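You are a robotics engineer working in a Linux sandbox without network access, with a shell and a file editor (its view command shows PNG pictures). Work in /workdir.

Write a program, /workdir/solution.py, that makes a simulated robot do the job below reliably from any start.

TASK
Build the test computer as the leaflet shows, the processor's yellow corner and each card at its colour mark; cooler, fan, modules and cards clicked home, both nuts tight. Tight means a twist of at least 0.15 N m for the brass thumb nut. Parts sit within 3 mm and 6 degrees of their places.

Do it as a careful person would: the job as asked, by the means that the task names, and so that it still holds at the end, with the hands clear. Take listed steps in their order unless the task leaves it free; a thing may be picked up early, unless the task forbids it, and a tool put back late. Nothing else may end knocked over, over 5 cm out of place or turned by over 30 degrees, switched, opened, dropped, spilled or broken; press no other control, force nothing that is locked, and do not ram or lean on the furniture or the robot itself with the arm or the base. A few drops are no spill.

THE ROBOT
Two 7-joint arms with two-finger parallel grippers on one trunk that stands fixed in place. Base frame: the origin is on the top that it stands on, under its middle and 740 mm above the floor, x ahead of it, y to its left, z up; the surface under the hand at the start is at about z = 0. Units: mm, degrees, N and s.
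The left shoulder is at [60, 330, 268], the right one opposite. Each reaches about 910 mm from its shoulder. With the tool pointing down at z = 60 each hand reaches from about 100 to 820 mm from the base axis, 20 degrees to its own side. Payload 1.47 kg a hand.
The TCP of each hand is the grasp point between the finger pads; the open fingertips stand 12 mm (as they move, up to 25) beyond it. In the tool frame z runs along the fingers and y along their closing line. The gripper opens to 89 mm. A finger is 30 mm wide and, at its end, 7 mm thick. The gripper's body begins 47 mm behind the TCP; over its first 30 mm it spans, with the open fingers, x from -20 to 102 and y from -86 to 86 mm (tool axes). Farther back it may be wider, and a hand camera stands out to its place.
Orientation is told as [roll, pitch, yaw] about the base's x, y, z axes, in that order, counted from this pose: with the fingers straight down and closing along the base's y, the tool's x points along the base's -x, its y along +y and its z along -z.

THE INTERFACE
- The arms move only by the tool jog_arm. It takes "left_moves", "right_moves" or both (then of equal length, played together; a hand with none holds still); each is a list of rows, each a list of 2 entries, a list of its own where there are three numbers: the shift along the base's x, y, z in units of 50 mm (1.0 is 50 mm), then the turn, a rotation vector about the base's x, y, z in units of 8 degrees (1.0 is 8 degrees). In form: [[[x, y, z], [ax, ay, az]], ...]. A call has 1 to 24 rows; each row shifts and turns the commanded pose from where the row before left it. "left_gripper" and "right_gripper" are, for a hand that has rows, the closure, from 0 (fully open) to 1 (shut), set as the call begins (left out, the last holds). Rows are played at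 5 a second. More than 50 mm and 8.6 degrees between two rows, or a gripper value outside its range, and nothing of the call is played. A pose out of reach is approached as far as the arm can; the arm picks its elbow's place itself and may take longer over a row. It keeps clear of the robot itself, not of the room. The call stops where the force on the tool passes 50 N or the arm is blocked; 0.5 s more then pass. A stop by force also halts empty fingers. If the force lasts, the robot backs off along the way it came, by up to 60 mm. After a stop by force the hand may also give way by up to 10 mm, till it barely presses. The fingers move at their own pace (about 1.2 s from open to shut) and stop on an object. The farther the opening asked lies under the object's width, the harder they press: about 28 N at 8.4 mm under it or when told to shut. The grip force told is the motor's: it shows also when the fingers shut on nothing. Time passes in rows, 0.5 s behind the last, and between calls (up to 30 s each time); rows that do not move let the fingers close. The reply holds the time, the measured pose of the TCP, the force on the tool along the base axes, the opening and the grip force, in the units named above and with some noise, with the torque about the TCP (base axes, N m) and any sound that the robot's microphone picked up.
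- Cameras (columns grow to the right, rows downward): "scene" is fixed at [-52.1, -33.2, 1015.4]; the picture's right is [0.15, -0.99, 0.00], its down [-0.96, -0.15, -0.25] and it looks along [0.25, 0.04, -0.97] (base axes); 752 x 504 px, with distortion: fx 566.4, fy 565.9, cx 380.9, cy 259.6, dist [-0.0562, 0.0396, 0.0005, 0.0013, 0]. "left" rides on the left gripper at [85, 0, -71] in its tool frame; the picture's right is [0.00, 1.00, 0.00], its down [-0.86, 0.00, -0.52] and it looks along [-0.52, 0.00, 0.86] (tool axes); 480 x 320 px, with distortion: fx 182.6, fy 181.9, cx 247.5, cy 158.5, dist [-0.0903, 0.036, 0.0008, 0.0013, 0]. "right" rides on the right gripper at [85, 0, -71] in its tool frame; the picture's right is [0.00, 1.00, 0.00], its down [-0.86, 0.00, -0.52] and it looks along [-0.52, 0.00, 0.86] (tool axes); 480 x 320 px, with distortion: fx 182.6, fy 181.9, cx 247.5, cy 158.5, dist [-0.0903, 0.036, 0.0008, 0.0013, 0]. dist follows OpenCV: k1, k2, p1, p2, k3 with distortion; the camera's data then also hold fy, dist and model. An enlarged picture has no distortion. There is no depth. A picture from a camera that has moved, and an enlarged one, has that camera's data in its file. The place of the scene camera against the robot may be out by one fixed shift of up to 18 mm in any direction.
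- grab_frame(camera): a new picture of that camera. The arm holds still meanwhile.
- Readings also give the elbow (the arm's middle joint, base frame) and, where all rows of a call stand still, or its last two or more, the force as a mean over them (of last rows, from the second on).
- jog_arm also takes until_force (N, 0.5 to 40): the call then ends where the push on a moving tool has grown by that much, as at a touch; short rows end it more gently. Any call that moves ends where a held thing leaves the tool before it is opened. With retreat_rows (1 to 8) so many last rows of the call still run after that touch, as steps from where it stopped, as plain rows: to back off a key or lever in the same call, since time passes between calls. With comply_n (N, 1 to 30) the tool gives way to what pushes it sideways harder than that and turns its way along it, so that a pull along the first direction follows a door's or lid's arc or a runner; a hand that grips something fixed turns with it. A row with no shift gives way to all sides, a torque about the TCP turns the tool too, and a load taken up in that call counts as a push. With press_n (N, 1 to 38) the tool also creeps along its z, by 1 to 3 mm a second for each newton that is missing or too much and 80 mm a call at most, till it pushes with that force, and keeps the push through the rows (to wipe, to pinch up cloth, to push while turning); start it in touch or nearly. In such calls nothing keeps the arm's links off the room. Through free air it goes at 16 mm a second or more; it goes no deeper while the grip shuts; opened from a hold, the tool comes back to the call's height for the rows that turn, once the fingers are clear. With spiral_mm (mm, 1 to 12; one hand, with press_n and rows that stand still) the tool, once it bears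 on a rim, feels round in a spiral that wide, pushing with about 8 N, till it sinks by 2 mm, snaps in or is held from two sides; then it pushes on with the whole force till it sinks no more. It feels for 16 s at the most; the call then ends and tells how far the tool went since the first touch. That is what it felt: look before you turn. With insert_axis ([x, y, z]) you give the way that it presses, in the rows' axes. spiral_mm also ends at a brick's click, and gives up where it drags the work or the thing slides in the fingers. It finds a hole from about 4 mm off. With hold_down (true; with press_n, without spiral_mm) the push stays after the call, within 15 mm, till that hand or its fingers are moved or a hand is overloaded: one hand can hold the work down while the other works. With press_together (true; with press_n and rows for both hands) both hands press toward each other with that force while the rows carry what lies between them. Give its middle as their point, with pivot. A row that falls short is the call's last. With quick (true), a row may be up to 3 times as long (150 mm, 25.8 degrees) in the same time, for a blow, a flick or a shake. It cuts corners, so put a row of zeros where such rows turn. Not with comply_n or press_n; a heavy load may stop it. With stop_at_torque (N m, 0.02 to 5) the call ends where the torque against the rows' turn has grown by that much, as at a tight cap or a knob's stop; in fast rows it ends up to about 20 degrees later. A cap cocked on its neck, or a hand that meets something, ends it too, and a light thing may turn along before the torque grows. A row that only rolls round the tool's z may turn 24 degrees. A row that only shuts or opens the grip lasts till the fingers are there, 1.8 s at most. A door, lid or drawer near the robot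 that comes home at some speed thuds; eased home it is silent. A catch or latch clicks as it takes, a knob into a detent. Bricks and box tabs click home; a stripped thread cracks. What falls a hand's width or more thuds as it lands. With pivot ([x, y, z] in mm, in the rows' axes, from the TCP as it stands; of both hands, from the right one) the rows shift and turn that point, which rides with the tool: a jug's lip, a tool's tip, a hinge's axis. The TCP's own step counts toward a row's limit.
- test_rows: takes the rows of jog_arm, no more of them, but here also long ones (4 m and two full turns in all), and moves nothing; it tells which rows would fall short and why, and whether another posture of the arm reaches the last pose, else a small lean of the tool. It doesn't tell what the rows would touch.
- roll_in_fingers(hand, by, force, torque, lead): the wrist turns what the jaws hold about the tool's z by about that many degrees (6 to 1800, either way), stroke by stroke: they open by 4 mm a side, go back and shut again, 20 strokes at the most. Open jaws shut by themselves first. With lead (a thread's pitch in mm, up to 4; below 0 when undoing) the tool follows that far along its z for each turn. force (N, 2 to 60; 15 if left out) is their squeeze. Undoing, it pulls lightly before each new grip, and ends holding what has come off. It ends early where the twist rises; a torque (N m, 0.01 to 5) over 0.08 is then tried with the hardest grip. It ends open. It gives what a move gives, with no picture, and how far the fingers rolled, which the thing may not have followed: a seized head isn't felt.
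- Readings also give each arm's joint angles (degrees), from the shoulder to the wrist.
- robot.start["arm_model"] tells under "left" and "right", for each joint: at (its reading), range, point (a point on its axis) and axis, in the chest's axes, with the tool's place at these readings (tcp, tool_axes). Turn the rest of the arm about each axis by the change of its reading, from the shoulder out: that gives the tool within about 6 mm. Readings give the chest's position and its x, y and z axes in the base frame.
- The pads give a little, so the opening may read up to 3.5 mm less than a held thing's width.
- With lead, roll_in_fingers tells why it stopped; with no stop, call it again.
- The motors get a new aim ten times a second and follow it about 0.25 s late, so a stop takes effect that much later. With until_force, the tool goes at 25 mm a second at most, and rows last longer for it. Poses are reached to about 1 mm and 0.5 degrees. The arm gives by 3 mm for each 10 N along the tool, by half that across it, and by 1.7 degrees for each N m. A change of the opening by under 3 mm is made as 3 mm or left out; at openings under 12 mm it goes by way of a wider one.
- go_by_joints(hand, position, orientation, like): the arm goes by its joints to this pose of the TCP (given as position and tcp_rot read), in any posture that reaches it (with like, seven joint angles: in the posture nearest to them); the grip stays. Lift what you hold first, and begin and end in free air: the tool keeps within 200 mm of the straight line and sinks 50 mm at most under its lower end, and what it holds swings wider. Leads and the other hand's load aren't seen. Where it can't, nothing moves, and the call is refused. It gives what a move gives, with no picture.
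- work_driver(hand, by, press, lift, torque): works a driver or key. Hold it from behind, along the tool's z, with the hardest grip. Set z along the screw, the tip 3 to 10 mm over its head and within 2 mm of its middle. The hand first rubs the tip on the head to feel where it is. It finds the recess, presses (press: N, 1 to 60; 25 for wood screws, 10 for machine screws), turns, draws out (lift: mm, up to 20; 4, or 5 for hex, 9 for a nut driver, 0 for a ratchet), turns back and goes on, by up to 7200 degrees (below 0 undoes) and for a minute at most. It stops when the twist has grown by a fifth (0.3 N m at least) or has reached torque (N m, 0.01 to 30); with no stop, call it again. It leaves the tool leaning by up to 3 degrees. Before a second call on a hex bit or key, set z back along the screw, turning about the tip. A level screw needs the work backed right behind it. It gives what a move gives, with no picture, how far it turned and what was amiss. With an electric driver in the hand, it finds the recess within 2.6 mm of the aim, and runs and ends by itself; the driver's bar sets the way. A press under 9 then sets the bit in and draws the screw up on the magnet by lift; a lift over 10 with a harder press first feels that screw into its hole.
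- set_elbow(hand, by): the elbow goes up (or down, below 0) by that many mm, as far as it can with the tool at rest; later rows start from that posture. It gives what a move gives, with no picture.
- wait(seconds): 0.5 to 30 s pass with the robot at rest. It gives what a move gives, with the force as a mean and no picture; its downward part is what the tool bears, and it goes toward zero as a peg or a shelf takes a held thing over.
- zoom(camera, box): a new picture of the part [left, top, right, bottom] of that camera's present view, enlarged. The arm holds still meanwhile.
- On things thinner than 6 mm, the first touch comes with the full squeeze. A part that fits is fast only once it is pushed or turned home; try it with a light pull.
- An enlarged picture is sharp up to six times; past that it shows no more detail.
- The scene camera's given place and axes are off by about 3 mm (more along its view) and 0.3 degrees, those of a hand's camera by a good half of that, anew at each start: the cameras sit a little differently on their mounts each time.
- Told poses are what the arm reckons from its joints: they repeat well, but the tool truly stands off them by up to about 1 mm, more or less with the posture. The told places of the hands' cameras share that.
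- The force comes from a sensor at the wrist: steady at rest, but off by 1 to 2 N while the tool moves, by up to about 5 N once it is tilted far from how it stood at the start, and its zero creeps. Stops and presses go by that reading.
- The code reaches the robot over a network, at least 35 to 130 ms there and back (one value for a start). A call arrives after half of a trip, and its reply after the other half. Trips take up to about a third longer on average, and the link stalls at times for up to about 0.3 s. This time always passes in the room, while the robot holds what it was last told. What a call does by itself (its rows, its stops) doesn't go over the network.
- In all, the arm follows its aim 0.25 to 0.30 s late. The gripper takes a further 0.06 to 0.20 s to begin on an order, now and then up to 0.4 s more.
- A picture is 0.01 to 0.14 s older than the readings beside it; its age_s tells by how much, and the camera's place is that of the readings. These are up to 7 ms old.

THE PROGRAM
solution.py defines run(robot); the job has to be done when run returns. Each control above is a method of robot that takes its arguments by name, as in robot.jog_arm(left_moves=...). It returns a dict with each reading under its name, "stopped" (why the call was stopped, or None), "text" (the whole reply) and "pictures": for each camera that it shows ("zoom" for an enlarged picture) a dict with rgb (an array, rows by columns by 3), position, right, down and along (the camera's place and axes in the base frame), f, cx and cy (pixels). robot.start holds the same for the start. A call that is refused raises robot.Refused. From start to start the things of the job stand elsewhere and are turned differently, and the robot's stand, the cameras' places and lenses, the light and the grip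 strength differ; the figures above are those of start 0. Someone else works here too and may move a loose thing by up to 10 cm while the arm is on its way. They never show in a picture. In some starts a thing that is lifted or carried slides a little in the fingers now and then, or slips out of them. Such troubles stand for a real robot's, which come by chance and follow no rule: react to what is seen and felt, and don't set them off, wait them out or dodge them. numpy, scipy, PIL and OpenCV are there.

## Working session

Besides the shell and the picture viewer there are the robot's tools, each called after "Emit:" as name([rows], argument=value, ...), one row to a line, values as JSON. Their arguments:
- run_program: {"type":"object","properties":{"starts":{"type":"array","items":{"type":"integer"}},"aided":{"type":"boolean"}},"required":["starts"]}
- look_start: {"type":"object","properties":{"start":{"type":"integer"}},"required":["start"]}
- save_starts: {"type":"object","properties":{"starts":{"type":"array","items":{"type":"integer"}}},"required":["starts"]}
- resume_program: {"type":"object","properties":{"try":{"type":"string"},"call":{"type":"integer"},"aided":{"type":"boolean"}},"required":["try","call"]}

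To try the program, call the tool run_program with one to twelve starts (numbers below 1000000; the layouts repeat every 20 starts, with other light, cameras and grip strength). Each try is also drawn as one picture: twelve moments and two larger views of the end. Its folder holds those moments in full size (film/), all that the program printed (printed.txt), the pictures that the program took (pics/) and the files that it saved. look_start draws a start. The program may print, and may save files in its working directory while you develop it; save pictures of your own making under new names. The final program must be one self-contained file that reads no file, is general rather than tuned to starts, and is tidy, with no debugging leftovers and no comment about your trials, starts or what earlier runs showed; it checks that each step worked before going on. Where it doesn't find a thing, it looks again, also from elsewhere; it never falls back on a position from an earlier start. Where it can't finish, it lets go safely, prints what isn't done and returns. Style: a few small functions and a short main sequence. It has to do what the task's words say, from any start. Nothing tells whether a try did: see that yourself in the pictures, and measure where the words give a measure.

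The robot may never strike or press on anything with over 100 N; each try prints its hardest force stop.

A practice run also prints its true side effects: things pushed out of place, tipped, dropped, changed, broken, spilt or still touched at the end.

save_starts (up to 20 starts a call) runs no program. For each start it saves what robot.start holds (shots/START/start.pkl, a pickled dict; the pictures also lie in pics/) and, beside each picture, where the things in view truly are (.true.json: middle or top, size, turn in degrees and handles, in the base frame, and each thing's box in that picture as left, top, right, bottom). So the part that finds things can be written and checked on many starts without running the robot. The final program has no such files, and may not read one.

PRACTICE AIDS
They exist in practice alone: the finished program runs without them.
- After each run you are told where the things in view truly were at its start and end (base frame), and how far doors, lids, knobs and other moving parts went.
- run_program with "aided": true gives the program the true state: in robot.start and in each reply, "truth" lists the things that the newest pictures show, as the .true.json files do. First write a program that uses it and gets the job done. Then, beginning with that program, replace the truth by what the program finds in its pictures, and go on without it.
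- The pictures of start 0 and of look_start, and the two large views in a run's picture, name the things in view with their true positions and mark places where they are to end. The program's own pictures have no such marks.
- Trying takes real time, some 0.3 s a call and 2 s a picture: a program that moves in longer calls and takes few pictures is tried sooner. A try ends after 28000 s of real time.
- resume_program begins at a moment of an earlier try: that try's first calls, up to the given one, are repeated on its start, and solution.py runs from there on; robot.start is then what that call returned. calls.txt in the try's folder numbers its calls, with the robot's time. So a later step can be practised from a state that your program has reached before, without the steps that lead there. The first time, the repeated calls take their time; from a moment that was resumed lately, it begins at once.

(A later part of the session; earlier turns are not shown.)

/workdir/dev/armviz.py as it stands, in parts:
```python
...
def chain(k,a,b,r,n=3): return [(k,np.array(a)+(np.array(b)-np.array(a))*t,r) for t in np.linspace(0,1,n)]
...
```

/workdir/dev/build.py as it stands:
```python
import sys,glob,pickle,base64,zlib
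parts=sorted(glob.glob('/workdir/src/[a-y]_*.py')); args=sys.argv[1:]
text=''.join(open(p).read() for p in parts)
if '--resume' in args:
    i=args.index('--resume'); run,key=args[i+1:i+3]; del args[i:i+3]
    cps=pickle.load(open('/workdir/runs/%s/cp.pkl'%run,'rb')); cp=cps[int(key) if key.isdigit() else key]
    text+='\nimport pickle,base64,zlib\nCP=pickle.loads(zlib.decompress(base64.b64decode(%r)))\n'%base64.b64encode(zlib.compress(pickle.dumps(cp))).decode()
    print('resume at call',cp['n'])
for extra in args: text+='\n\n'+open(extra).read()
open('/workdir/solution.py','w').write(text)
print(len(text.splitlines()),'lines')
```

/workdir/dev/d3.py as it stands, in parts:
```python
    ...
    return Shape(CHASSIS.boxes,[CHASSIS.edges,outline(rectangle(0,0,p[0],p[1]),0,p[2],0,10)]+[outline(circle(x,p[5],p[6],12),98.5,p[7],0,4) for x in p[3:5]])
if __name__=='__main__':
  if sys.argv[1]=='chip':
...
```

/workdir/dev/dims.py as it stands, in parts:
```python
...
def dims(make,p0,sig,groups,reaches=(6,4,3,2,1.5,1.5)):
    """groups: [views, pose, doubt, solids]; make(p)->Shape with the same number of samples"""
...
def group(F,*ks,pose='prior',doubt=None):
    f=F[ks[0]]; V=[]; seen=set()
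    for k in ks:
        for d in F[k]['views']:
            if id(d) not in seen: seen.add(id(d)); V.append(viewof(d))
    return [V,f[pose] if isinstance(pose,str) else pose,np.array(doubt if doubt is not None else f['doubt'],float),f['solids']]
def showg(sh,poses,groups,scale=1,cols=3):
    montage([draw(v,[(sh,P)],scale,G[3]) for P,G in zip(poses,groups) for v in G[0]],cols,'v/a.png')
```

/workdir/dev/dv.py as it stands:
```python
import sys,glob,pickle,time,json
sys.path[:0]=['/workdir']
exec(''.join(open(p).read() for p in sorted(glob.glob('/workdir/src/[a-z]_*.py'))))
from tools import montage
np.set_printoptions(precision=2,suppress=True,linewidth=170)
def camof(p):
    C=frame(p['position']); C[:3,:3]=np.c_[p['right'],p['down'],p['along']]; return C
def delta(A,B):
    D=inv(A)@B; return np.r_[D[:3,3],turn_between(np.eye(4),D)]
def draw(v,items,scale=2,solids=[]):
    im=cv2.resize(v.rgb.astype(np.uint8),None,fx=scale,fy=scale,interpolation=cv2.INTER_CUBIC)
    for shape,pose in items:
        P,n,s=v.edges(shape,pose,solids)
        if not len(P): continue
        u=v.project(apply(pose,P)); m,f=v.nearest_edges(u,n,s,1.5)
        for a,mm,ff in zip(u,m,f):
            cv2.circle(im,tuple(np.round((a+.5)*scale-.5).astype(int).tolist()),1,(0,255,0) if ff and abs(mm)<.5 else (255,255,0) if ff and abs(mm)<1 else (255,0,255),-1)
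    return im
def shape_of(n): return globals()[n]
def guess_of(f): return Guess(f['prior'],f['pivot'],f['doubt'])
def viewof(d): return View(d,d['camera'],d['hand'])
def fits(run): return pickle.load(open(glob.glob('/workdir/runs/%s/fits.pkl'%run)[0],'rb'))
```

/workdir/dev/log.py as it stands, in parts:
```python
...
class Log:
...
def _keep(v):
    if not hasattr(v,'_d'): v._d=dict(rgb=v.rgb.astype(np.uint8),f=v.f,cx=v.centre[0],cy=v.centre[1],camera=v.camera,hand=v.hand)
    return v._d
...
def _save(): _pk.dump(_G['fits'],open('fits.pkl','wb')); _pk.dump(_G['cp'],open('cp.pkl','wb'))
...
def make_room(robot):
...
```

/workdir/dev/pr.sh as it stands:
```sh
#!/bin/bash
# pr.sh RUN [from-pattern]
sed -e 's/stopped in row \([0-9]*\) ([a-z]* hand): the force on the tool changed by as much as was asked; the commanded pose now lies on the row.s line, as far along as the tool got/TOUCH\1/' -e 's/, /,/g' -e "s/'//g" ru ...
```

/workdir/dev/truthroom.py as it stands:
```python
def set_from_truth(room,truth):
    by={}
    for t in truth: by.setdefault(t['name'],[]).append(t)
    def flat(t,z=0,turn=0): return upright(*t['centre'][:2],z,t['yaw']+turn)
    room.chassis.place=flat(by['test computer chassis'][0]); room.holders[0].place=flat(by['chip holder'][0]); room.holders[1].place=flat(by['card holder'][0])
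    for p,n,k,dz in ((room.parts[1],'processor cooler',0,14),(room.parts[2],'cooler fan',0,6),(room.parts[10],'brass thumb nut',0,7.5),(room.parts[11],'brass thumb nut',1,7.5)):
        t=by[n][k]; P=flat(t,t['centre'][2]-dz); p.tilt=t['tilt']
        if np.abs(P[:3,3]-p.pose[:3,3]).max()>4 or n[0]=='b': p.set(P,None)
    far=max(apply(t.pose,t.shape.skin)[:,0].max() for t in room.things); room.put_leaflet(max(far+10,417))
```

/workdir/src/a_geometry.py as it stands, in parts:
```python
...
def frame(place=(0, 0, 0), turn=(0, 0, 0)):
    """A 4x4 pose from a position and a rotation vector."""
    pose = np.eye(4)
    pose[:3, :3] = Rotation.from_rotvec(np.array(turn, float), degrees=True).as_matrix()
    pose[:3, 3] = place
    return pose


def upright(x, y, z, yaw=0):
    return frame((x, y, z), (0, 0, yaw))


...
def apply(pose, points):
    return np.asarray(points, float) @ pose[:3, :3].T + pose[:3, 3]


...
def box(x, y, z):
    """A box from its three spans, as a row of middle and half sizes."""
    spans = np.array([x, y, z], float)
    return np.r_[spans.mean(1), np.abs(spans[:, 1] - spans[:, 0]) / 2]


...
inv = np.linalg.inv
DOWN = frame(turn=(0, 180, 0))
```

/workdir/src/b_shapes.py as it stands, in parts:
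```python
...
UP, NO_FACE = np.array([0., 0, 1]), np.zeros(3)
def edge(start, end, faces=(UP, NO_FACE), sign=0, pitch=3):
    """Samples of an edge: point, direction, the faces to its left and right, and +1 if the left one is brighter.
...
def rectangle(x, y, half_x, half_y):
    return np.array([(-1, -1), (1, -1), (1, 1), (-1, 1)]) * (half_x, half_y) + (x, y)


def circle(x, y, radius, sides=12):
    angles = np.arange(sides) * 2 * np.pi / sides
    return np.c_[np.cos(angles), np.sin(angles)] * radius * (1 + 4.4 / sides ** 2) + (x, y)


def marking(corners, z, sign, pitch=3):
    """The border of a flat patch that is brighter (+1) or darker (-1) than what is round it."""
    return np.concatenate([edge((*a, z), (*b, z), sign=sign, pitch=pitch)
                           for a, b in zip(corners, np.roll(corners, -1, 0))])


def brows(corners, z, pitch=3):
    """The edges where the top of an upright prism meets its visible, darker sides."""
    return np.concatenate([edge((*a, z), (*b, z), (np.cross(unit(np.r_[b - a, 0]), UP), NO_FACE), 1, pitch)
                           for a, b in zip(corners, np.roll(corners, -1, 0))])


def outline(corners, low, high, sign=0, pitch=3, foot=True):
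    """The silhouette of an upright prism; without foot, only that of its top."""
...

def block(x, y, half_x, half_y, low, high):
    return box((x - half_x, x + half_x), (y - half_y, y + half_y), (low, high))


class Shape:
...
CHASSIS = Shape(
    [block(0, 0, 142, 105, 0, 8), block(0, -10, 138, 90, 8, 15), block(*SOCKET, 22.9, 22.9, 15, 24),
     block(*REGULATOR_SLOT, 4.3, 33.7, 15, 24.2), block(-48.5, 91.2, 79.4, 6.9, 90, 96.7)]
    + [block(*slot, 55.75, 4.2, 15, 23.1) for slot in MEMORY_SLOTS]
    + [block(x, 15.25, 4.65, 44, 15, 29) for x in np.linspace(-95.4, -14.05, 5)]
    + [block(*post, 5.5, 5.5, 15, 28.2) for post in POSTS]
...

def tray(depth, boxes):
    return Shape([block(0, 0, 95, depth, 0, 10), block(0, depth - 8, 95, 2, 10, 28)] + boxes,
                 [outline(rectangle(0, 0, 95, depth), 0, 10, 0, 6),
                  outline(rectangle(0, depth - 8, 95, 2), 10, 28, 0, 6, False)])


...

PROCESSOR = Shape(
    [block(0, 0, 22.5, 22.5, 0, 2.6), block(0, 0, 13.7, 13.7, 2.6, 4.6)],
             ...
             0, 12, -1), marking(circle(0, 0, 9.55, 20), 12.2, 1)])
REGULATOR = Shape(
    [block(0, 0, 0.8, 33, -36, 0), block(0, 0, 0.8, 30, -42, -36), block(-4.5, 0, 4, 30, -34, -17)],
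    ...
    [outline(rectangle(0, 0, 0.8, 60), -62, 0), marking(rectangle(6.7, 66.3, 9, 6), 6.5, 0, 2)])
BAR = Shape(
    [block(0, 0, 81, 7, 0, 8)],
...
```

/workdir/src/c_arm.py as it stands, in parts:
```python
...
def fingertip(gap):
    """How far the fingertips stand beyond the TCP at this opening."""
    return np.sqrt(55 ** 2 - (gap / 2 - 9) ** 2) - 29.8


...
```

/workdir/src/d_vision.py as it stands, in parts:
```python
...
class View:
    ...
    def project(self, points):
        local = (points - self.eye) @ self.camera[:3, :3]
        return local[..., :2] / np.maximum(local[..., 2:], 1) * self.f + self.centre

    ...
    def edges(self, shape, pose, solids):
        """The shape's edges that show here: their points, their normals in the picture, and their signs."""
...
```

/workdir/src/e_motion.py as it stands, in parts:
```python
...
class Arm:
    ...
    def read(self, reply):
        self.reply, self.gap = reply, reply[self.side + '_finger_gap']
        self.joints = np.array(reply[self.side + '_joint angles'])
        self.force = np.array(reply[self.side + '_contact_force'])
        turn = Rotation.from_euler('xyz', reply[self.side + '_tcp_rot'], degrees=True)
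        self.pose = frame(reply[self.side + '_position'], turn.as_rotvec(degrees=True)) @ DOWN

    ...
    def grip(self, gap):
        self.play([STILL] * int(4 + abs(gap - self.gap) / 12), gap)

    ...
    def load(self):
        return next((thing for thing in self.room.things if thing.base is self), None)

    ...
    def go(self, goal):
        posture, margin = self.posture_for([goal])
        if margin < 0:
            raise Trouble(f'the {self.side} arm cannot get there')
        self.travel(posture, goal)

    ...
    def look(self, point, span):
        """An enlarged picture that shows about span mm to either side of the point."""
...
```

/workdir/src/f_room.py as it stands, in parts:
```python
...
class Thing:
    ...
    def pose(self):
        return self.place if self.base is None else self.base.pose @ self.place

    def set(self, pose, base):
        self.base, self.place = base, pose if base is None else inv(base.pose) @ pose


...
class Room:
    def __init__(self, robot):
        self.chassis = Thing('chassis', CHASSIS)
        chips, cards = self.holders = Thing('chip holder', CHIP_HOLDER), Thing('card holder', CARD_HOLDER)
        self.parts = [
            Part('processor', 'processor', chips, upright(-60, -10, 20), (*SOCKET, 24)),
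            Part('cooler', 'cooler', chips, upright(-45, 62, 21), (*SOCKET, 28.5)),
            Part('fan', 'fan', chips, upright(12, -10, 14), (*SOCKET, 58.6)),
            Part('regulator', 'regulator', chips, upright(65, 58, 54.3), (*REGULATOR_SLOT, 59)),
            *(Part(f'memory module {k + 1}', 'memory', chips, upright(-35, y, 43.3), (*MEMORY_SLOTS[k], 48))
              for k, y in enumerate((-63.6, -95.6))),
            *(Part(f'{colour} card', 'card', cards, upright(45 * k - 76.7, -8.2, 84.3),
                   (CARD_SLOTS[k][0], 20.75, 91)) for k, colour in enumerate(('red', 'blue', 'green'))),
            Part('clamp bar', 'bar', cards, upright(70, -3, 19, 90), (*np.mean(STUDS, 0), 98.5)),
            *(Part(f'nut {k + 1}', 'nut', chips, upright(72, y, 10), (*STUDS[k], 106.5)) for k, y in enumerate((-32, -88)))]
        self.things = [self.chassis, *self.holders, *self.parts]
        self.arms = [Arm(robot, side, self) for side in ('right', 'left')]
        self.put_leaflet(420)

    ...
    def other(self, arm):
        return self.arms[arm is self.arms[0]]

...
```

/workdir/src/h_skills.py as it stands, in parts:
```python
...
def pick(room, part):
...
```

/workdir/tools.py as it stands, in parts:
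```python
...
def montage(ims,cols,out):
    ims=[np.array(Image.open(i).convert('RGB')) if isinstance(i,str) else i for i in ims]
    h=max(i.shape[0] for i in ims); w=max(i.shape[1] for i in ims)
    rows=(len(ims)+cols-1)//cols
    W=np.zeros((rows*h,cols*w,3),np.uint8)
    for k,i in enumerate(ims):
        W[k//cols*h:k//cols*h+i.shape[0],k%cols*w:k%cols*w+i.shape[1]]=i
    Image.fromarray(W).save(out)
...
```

View /workdir/v/a.png

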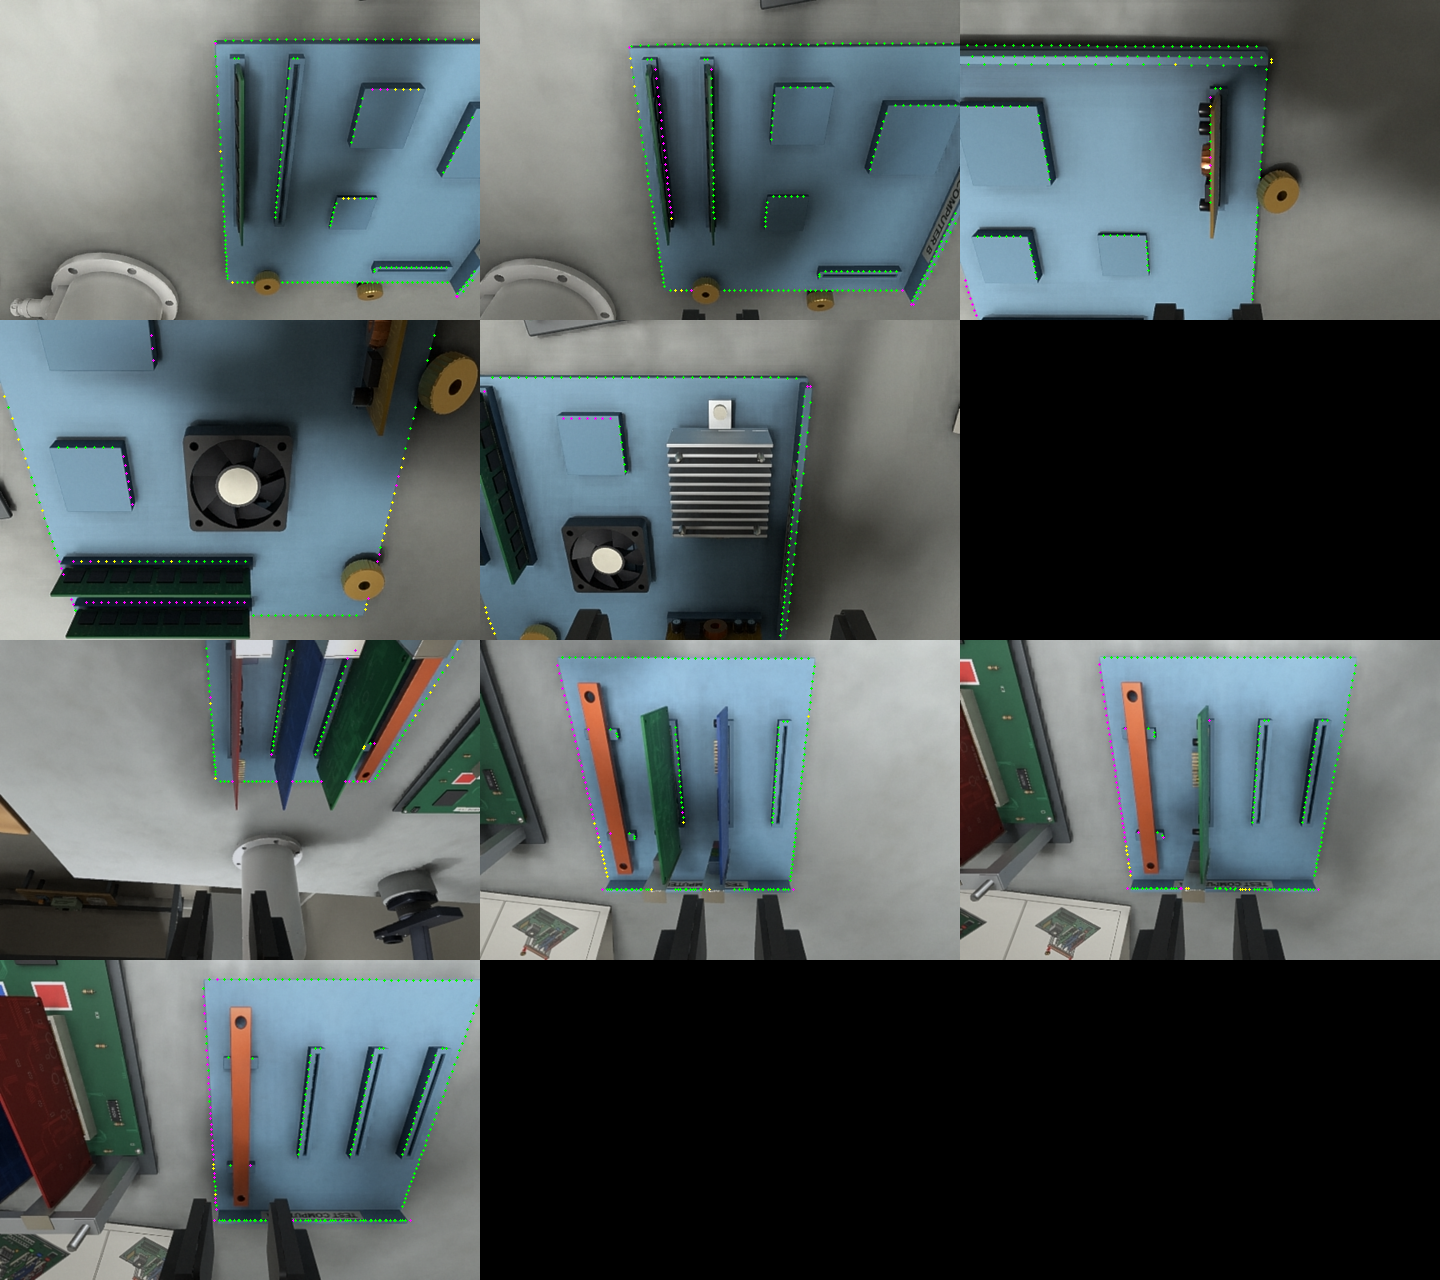

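```bash
cd /workdir && python3 - <<'E'
def sub(f,a,b):
    s=open(f).read(); assert a in s,(f,a); open(f,'w').write(s.replace(a,b))
s=open('src/b_shapes.py').read()
i=s.index('def tray('); j=s.index('PROCESSOR =')
s=s[:i]+'''def tray(depth, rests):
    """A holder with its back wall and its rests, each given by middle, half sizes and height."""
    rests = [(0, depth - 2.7, 95, 1.7, 28)] + rests
    return Shape([block(0, 0, 95, depth, 0, 10)] + [block(*rest[:4], 10, rest[4]) for rest in rests],
                 [outline(rectangle(0, 0, 95, depth), 0, 10, 0, 6), outline(rectangle(*rests[0][:4]), 10, 28, 0, 8, False)]
                 + [brows(rectangle(*rest[:4]), rest[4], 5) for rest in rests])


CHIP_HOLDER = tray(110, [(-60, -10, 17, 17, 20), (-45, 62, 22, 22, 21), (12, -10, 15, 15, 14), (70, 58, 3.9, 34, 17.5),
                         (-35, -66, 55.5, 3.9, 16), (-35, -98, 55.5, 3.9, 16)])
CARD_HOLDER = tray(100, [(x, -14, 4.8, 44.4, 21.6) for x in (-75, -30, 15)] + [(70, y, 13, 4, 19) for y in (-48, 42)])

'''+s[j:]
open('src/b_shapes.py','w').write(s)
sub('src/f_room.py',"upright(65, 58, 54.3)","upright(70, 58, 54)")
sub('src/f_room.py',"(-63.6, -95.6)","(-66, -98)")
sub('src/f_room.py',"upright(45 * k - 76.7, -8.2, 84.3)","upright(45 * k - 75, -8.5, 84.3)")
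E
cat > dev/x3.py <<'E'
def run(robot):
    robot=Log(robot); out=[]
    try:
        room,resumed=make_room(robot)
        for k,home in ((3,upright(70,58,54)),(4,upright(-35,-66,43.3)),(6,upright(-75,-8.5,84.3))):
            part=room.parts[k]; part.place=home
            print('==',part.name)
            arm=pick(room,part); other=room.other(arm)
            for yaw in (180,0,130):
                arm.go(upright(330,30*arm.chain.mirror,290,yaw)@DOWN)
                v=other.look(apply(arm.pose,(0,0,30)),60); w=arm.look(apply(arm.pose,(30,0,30)),50)
                out.append(dict(name=part.name,tool=arm.pose,place=part.place,gap=arm.gap,view=_keep(v),own=_keep(w)))
            arm.go(upright(330,-300*arm.chain.mirror,230,180)@DOWN); arm.grip(20); part.set(upright(0,900,0),None)
    except Exception: _tb.print_exc()
    _pk.dump(out,open('show.pkl','wb')); _save(); print(' '*3000+'.')
E
python3 dev/build.py --resume 016_start14 3 dev/log.py dev/truthroom.py dev/x3.py
```

```text
resume at call 96
942 lines
```

Emit:
resume_program(try="016_start14", call=96)

```text
start 14: the program ran to its end; ended at 245 s after 72 calls; force stops 0; side effects: none; picture: runs/017_start14/film.png
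truly, at the start (base frame, mm): test computer chassis middle [330.0, 65.0, 59.0], turned -81.0 degrees; processor middle [275.0, -145.0, 22.0], turned -90.0 degrees; clamp bar middle [342.0, 291.0, 23.0], turned 9.0 degrees; processor cooler middle [347.0, -160.0, 35.0], turned -90.0 degrees; cooler fan middle [275.0, -217.0, 20.0], turned -90.0 degrees; regulator module middle [343.0, -270.0, 33.0], turned -90.0 degrees; memory module middle [220.0, -170.0, 28.0], turned -90.0 degrees; memory module middle [188.0, -170.0, 28.0], turned -90.0 degrees; video card middle [322.0, 426.0, 52.0], turned -81.0 degrees; sound card middle [329.0, 382.0, 52.0], turned -81.0 degrees; modem card middle [336.0, 337.0, 52.0], turned -81.0 degrees; brass thumb nut middle [318.0, -309.0, 9.0], turned -171.0 degrees; brass thumb nut middle [213.0, -290.0, 18.0], turned -18.0 degrees; chip holder middle [285.0, -205.0, 14.0], turned -90.0 degrees; computer leaflet middle [580.0, 70.0, 133.0], turned -90.0 degrees; card holder middle [335.0, 360.0, 14.0], turned -81.0 degrees
truly, at the end (base frame, mm): test computer chassis middle [330.0, 65.0, 59.0], turned -82.0 degrees; processor middle [363.0, 13.0, 26.0], turned -82.0 degrees; clamp bar middle [342.0, 291.0, 23.0], turned 9.0 degrees; processor cooler middle [363.0, 13.0, 42.0], turned -82.0 degrees; cooler fan middle [363.0, 13.0, 64.0], turned -82.0 degrees; regulator module middle [547.0, -153.0, 5.0], turned -30.0 degrees; memory module middle [340.0, -331.0, 7.0], turned -156.0 degrees; memory module middle [188.0, -170.0, 28.0], turned -90.0 degrees; video card middle [219.0, 250.0, 19.0], turned 159.0 degrees; sound card middle [329.0, 381.0, 52.0], turned -81.0 degrees; modem card middle [336.0, 337.0, 52.0], turned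 -81.0 degrees; brass thumb nut middle [320.0, -312.0, 10.0], turned -166.0 degrees; brass thumb nut middle [213.0, -290.0, 18.0], turned -18.0 degrees; card holder middle [335.0, 360.0, 14.0], turned -81.0 degrees; computer leaflet middle [580.0, 70.0, 133.0], turned -90.0 degrees
                                                                                                                                                                                                                                                                                                                                                                                                                                                                                                                                                                                                                                                                                                                                                                                                                                                                                                                                                                                                                                                                                                                                                                                                                                                                                                                                                                                                                                                                                                                                                                                                                                                                                                                                                                                                                                                                                                                                                                                                                                                                                                                                                                                                     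                                                                                                                                                                                                                                                                                                                                                                                             .
```

```bash
cd /workdir && dev/pr.sh 017_start14 | grep -v "jog [rl]  p\|force: 6\|go_"; cat > dev/s1.py <<'E'
from dv import *
S=pickle.load(open('runs/017_start14/show.pkl','rb'))
montage([d['view']['rgb'] for d in S],3,'v/a.png'); montage([d['own']['rgb'] for d in S[::3]],3,'v/b.png')
E
python3 dev/s1.py
```

```text
== regulator
  #99 143s jog r {gripper: 0.87} p[343.3,-275.4,195.7] r[-0.1,0.2,-179.8] F[0.2,0.0,-0.1] g12.0/0  
  fit#0 CHIP_HOLDER 0.97 [-0.66 -0.07 -0.09 -0.01 -0.   -0.27]
  fit#1 REGULATOR 0.90 [ 0.61 -0.56  0.   -5.46 -0.    0.02]
  fit#2 REGULATOR 0.90 [ 0.15  0.08  0.01 -5.65 -0.    0.02]
  #104 150s jog r {gripper: 1.0} p[343.9,-275.0,64.2] r[-0.1,0.2,-179.8] F[0.4,-0.7,-0.3] g1.6/24  
  #120 172s jog r {gripper: 0.78} p[330.5,-299.7,229.9] r[0.1,0.1,180.0] F[0.0,-0.2,-0.1] g19.9/0  heard: thud
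== memory module 1
  #122 177s jog r {gripper: 0.87} p[219.5,-165.8,190.1] r[0.1,-9.9,-90.1] F[0.1,-0.2,-0.2] g12.0/0  
  fit#3 CHIP_HOLDER 0.88 [ 0.33  0.32 -0.13 -0.01  0.02  0.09]
  fit#4 MEMORY 0.84 [ 0.45 -0.13  0.    1.23  0.   -0.05]
  fit#5 MEMORY 0.86 [ 0.05  0.16 -0.   -2.09  0.    0.06]
  #127 184s jog r {gripper: 1.0} p[219.0,-166.3,59.8] r[0.1,-9.9,-90.1] F[0.0,-0.2,0.0] g1.2/24  
  #143 207s jog r {gripper: 0.78} p[330.4,-299.8,229.8] r[0.1,0.0,180.0] F[0.0,-0.4,-0.1] g19.9/0  heard: thud
== red card
  #148 218s jog l {gripper: 0.79} p[314.6,433.1,223.3] r[-0.1,0.1,8.9] F[0.5,-0.3,0.3] g18.4/0  
  fit#6 CARD_HOLDER 0.88 [-0.67  0.41 -0.13 -0.01  0.01 -0.38]
  fit#7 CARD 0.81 [-0.36  0.02  0.    3.68 -0.    0.12]
  fit#8 CARD 0.80 [-0.04 -0.09  0.01  3.79 -0.   -0.04]
  #153 225s jog l {gripper: 1.0} p[315.1,433.3,95.0] r[-0.1,0.1,8.7] F[0.7,-0.1,0.7] g1.6/24  
  #168 245s jog l {gripper: 0.78} p[330.2,300.1,230.0] r[0.0,0.1,179.8] F[0.6,0.1,0.3] g19.9/0  heard: thud
```

View /workdir/v/a.png

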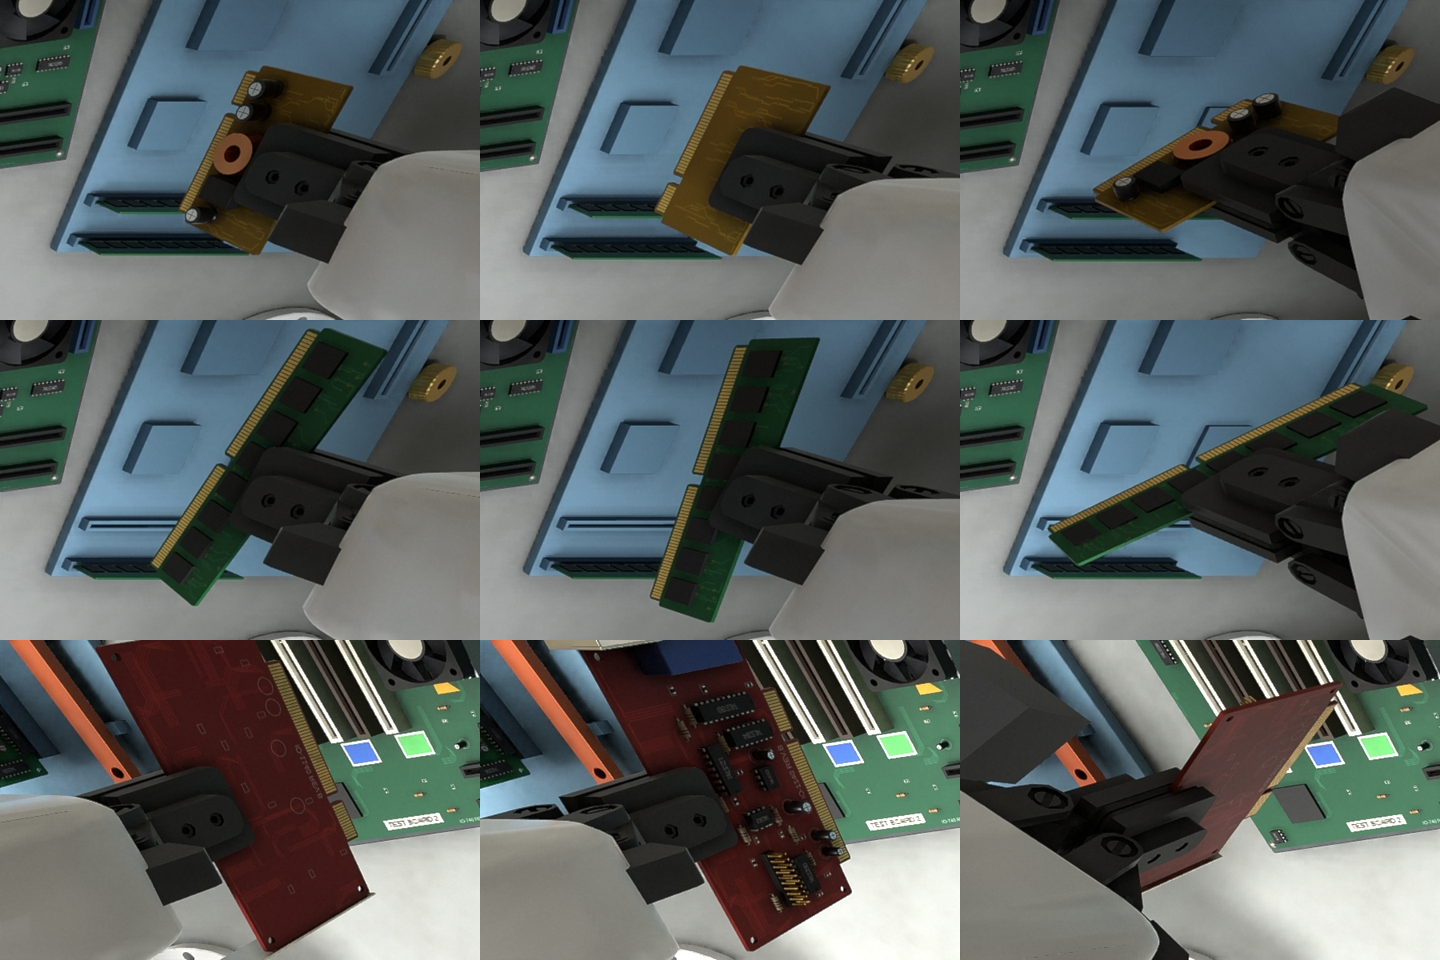

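View /workdir/v/b.png

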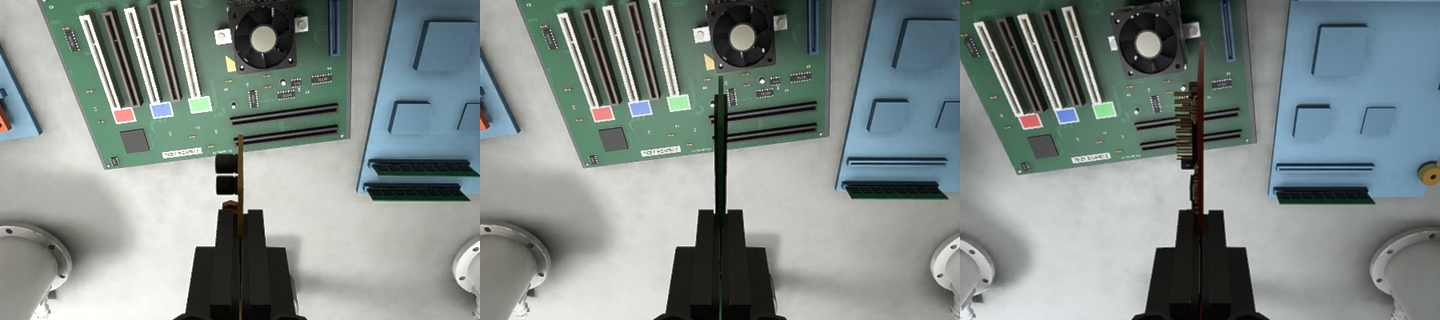

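```bash
cd /workdir && cat > dev/s2.py <<'E'
from dv import *
S=pickle.load(open('runs/017_start14/show.pkl','rb'))
def ortho(v,P,xr,yr,res=0.2,step=10):
    xs=np.arange(*xr,res); ys=np.arange(yr[1],yr[0],-res); G=np.dstack([*np.meshgrid(xs,ys),np.zeros((len(ys),len(xs)))])
    u=v.project(apply(P,G)).astype(np.float32); im=(255*(cv2.remap(v.rgb,u,None,cv2.INTER_CUBIC).clip(0,255)/255)**.7).astype(np.uint8)
    for x in range(int(np.ceil(xr[0]/step))*step,xr[1],step):
        cv2.putText(im,str(x),(int((x-xr[0])/res),10),0,.35,(255,255,0),1)
        for y in range(int(np.ceil(yr[0]/step))*step,yr[1],step):
            cv2.drawMarker(im,(int((x-xr[0])/res),int((yr[1]-y)/res)),(255,0,255),0,3,1); cv2.putText(im,str(y),(0,int((yr[1]-y)/res)),0,.35,(255,255,0),1)
    return im
if __name__=='__main__':
  ims=[]
  for k in (0,1,3,4,6,7):
    d=S[k]; v=viewof(d['view']); P=d['tool']@d['place']
    F=np.eye(4); F[:3,:3]=np.array([[1,0,0],[0,0,1],[0,-1,0]]).T if 'mem' in d['name'] else np.array([[0,1,0],[0,0,1],[1,0,0]]).T
    P=P@F; s=np.sign(apply(inv(P),v.eye)[2])
    ims.append(ortho(v,P@frame((0,0,.8*s)),(-70,75),(-78,12) if k>5 else (-50,12)))
  h=[np.hstack(ims[i:i+2]) for i in (0,2,4)]; from PIL import Image; Image.fromarray(np.vstack(h)).save('v/a.png')
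E
python3 dev/s2.py && ls v/a.png
```

```text
v/a.png
```

View /workdir/v/a.png

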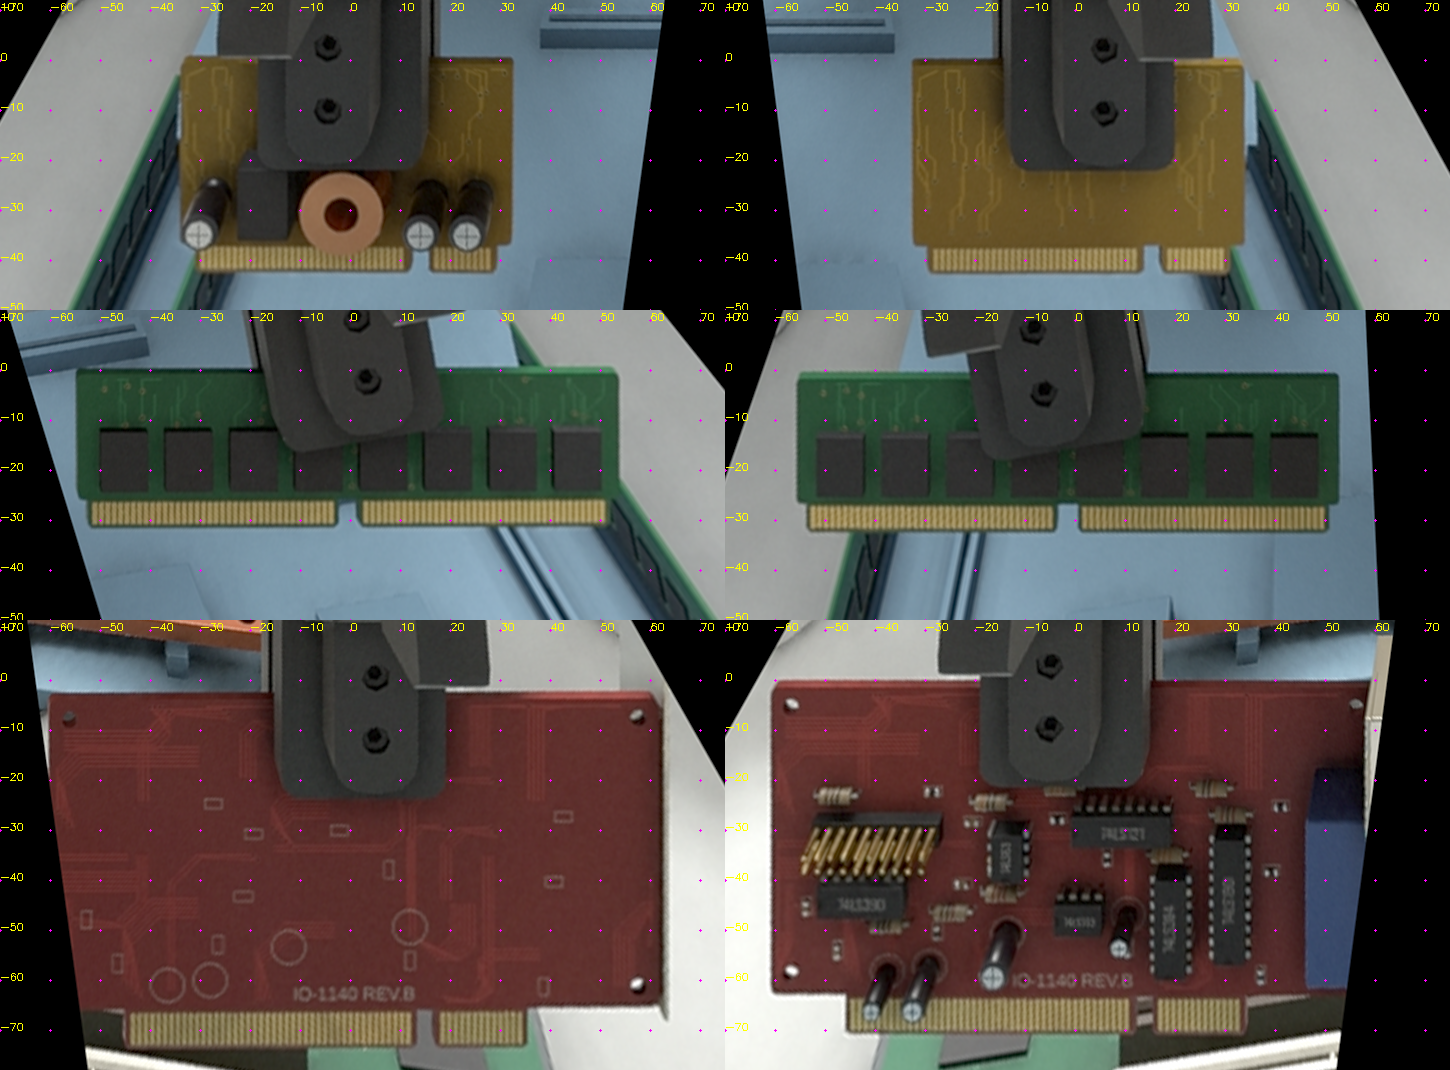

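```bash
cd /workdir
python3 - <<'E'
def sub(f,a,b):
    s=open(f).read(); assert a in s,(f,a); open(f,'w').write(s.replace(a,b))
sub('src/b_shapes.py','''def block(''','''def turned(edges, pose):
    return np.c_[apply(pose, edges[:, :3]), (edges[:, 3:12].reshape(-1, 3) @ pose[:3, :3].T).reshape(-1, 9), edges[:, 12]]


def block(''')
s=open('src/b_shapes.py').read()
i=s.index('REGULATOR = Shape'); j=s.index('BAR = Shape')
s=s[:i]+'''

def board(half, height, tongue, foot, boxes, edges=()):
    """A circuit board that runs along y and hangs from its top edge, with a tongue between two y."""
    first, last = tongue
    corners = np.array([(half, 0), (-half, 0), (-half, -height), (first, -height), (first, -foot), (last, -foot),
                        (last, -height), (half, -height)])
    return Shape([block(0, 0, 0.8, half, -height, 0), box((-0.8, 0.8), tongue, (-foot, -height)), *boxes],
                 [turned(outline(corners, -0.8, 0.8, 0, 2), frame(turn=np.full(3, 120 / 3 ** 0.5))), *edges])


REGULATOR = board(33, 37, (-30, 30), 42, [block(-4.5, 0, 4, 30, -34, -17)])
MEMORY = board(54, 26, (-52, 52), 31, [block(0, 0, 1.8, 50, -24, -12)])
CARD = board(60, 62, (-45.5, 34.5), 70,
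             [block(5, 0, 4, 58, -60, -20), block(6.7, 60.7, 9, 0.5, -62, 6.5), block(6.7, 66.3, 9, 6, 5.5, 6.5)],
             [marking(rectangle(6.7, 66.3, 9, 6), 6.5, 0, 2)])
'''+s[j:]
open('src/b_shapes.py','w').write(s)
E
cat > dev/d4.py <<'E'
from d3 import *
S=pickle.load(open('runs/017_start14/show.pkl','rb'))
tip=fingertip(1.6); print(tip)
def finger(p):
    CNT['i']=0; w,t,e,w0=p; z=tip+e; E=[]
    for s in (-1,1):
        o=s*(0.8+t); n=np.array([0,s,0.])
        E+=[edge((-10,o,z),(10,o,z),(n,NO_FACE),0,1)]
        for x in (-1,1):
            E+=[edge((x*w,o,z-6),(x*w,o,z-20),(n,(x,0,0)),0,1), edge((x*w0,s*.8,z-6),(x*w0,s*.8,z-35),((x,0,0),-n),0,1.5)]
    return Shape([box((-14,14),(-7,7),(tip-41,tip-2))],E)
G=[]
for d in S:
    v=viewof(d['view']); G.append([[v],d['tool'],np.array([2,.01,2,.01,.01,.01]),[]])
G=[G[k] for k in (0,1,2,3,4,6,7)]
sh,P=dims(finger,[16,7.4,-1,15],[1,2,.01,1],G,(8,6,4,3,2,1.5)); showg(sh,P,G)
E
python3 dev/d4.py
```

```text
24.585292129398372
p [15.5   8.17 -1.   15.87]
[[-0.23 -0.    0.74  0.   -0.    0.  ]
 [ 1.1   0.    1.   -0.    0.   -0.  ]
 [-0.95  0.   -0.33 -0.    0.    0.  ]
 [ 0.04  0.    0.16 -0.    0.    0.  ]
 [ 1.23  0.    1.04 -0.    0.    0.  ]
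 [-0.53  0.    1.59 -0.   -0.    0.  ]
 [ 0.42  0.    0.57 -0.   -0.    0.  ]]
['0.11/0.91', '0.06/0.97', '0.17/0.43', '0.07/0.93', '0.07/0.96', '0.27/0.81', '0.12/0.79']
```

View /workdir/v/a.png

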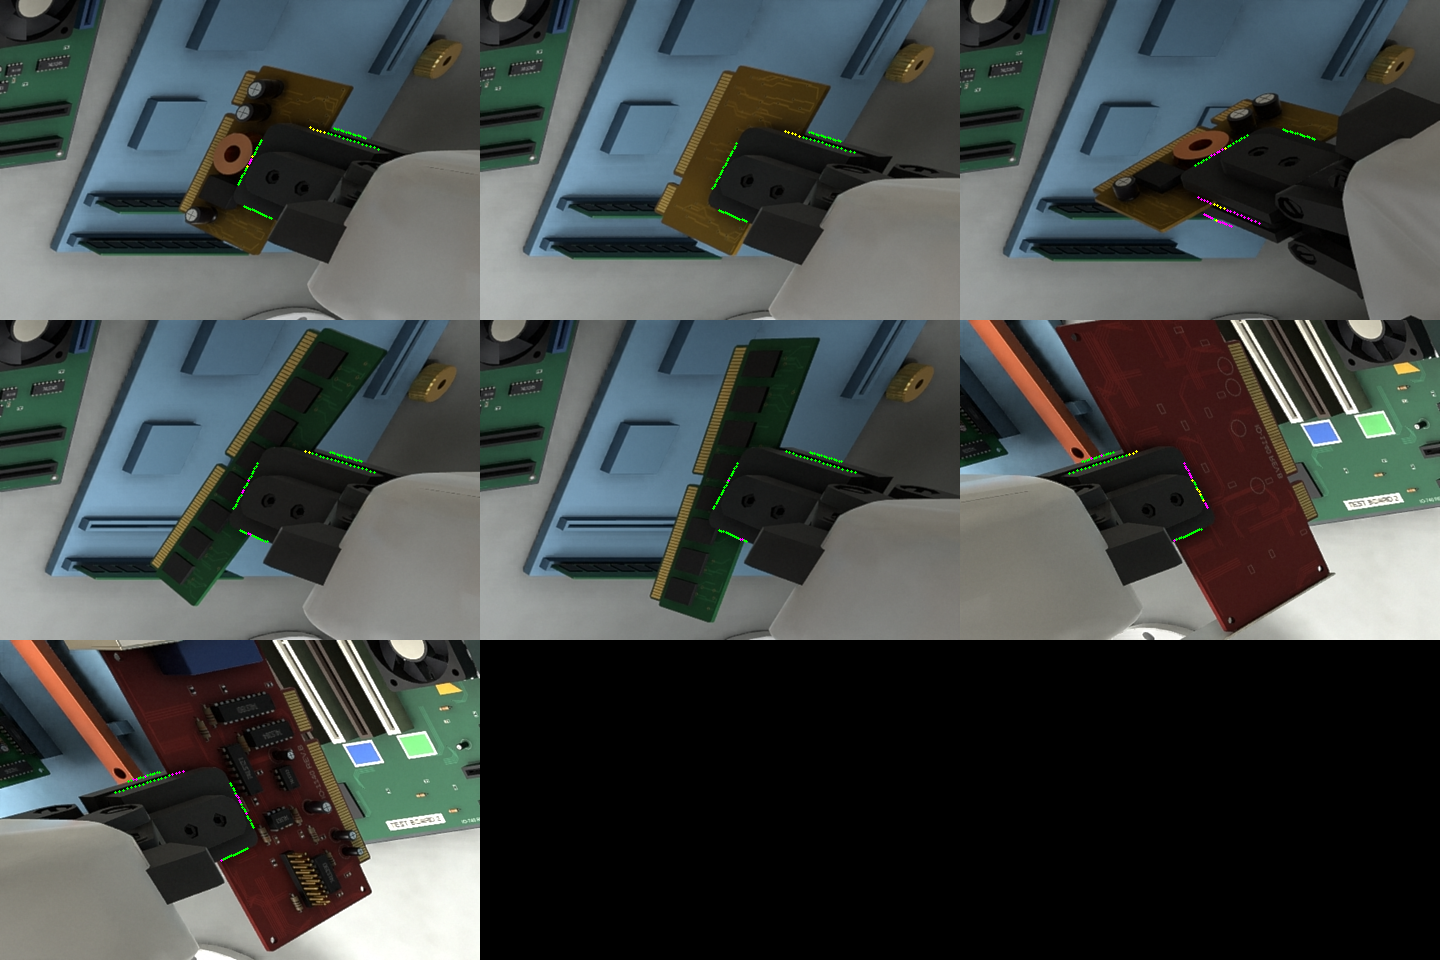

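```bash
cd /workdir && cat > dev/d5.py <<'E'
from d3 import *
F=fits('016_start14'); F2=fits('013_start3') 
ks=[k for k,f in enumerate(F) if f['name']=='CHASSIS']; print([(k,round(F[k]['share'],2)) for k in ks])
def chassis(p):
    CNT['i']=0
    return Shape(CHASSIS.boxes,[CHASSIS.edges,outline(rectangle(0,0,p[0],p[1]),0,p[2],0,10)]+[outline(circle(x,p[5],p[6],12),100,p[7],0,3) for x in p[3:5]])
G=[group(F,k,pose='pose',doubt=(1,1,.5,.1,.1,.3)) for k in (6,24,32,39,53,55,60,67,69,78)]
sh,P=dims(chassis,[142,105,8,-120.5,23.55,90.9,3,116],[1]*8,G,(3,2,1.5,1.5)); showg(sh,P[1:],G[1:])
E
python3 dev/d5.py
```

```text
[(6, np.float64(0.82)), (8, np.float64(0.92)), (9, np.float64(0.84)), (15, np.float64(0.71)), (17, np.float64(0.96)), (18, np.float64(0.8)), (24, np.float64(0.88)), (26, np.float64(0.91)), (27, np.float64(0.77)), (32, np.float64(0.81)), (33, np.float64(0.8)), (34, np.float64(0.7)), (39, np.float64(0.82)), (40, np.float64(0.85)), (41, np.float64(0.87)), (46, np.float64(0.82)), (47, np.float64(0.74)), (48, np.float64(0.89)), (53, np.float64(0.82)), (54, np.float64(0.6)), (55, np.float64(0.93)), (60, np.float64(0.84)), (61, np.float64(0.95)), (62, np.float64(0.88)), (67, np.float64(0.83)), (68, np.float64(0.81)), (69, np.float64(0.82)), (75, np.float64(0.72)), (77, np.float64(0.47)), (78, np.float64(0.69))]
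p [ 141.92  105.11    7.53 -120.75   23.52   90.43    2.94  115.75]
[[ 0.04  0.03 -0.3   0.05  0.02  0.03]
 [-0.1  -0.08 -0.06 -0.04 -0.04  0.  ]
 [ 0.03  0.08  0.04  0.02  0.   -0.03]
 [-0.01 -0.03  0.26  0.03  0.01 -0.  ]
 [-0.05  0.04  0.16 -0.01  0.02 -0.04]
 [ 0.01  0.05  0.05 -0.01 -0.    0.05]
 [ 0.1  -0.02 -0.34  0.01  0.01 -0.02]
 [ 0.09 -0.02 -0.24  0.02  0.02 -0.03]
 [-0.02 -0.    0.15  0.01 -0.02 -0.  ]
 [-0.14 -0.16 -0.04 -0.01 -0.01 -0.02]]
['0.24/0.83', '0.14/0.85', '0.29/0.82', '0.10/0.85', '0.16/0.83', '0.16/0.92', '0.23/0.82', '0.17/0.83', '0.16/0.79', '0.32/0.61']
```

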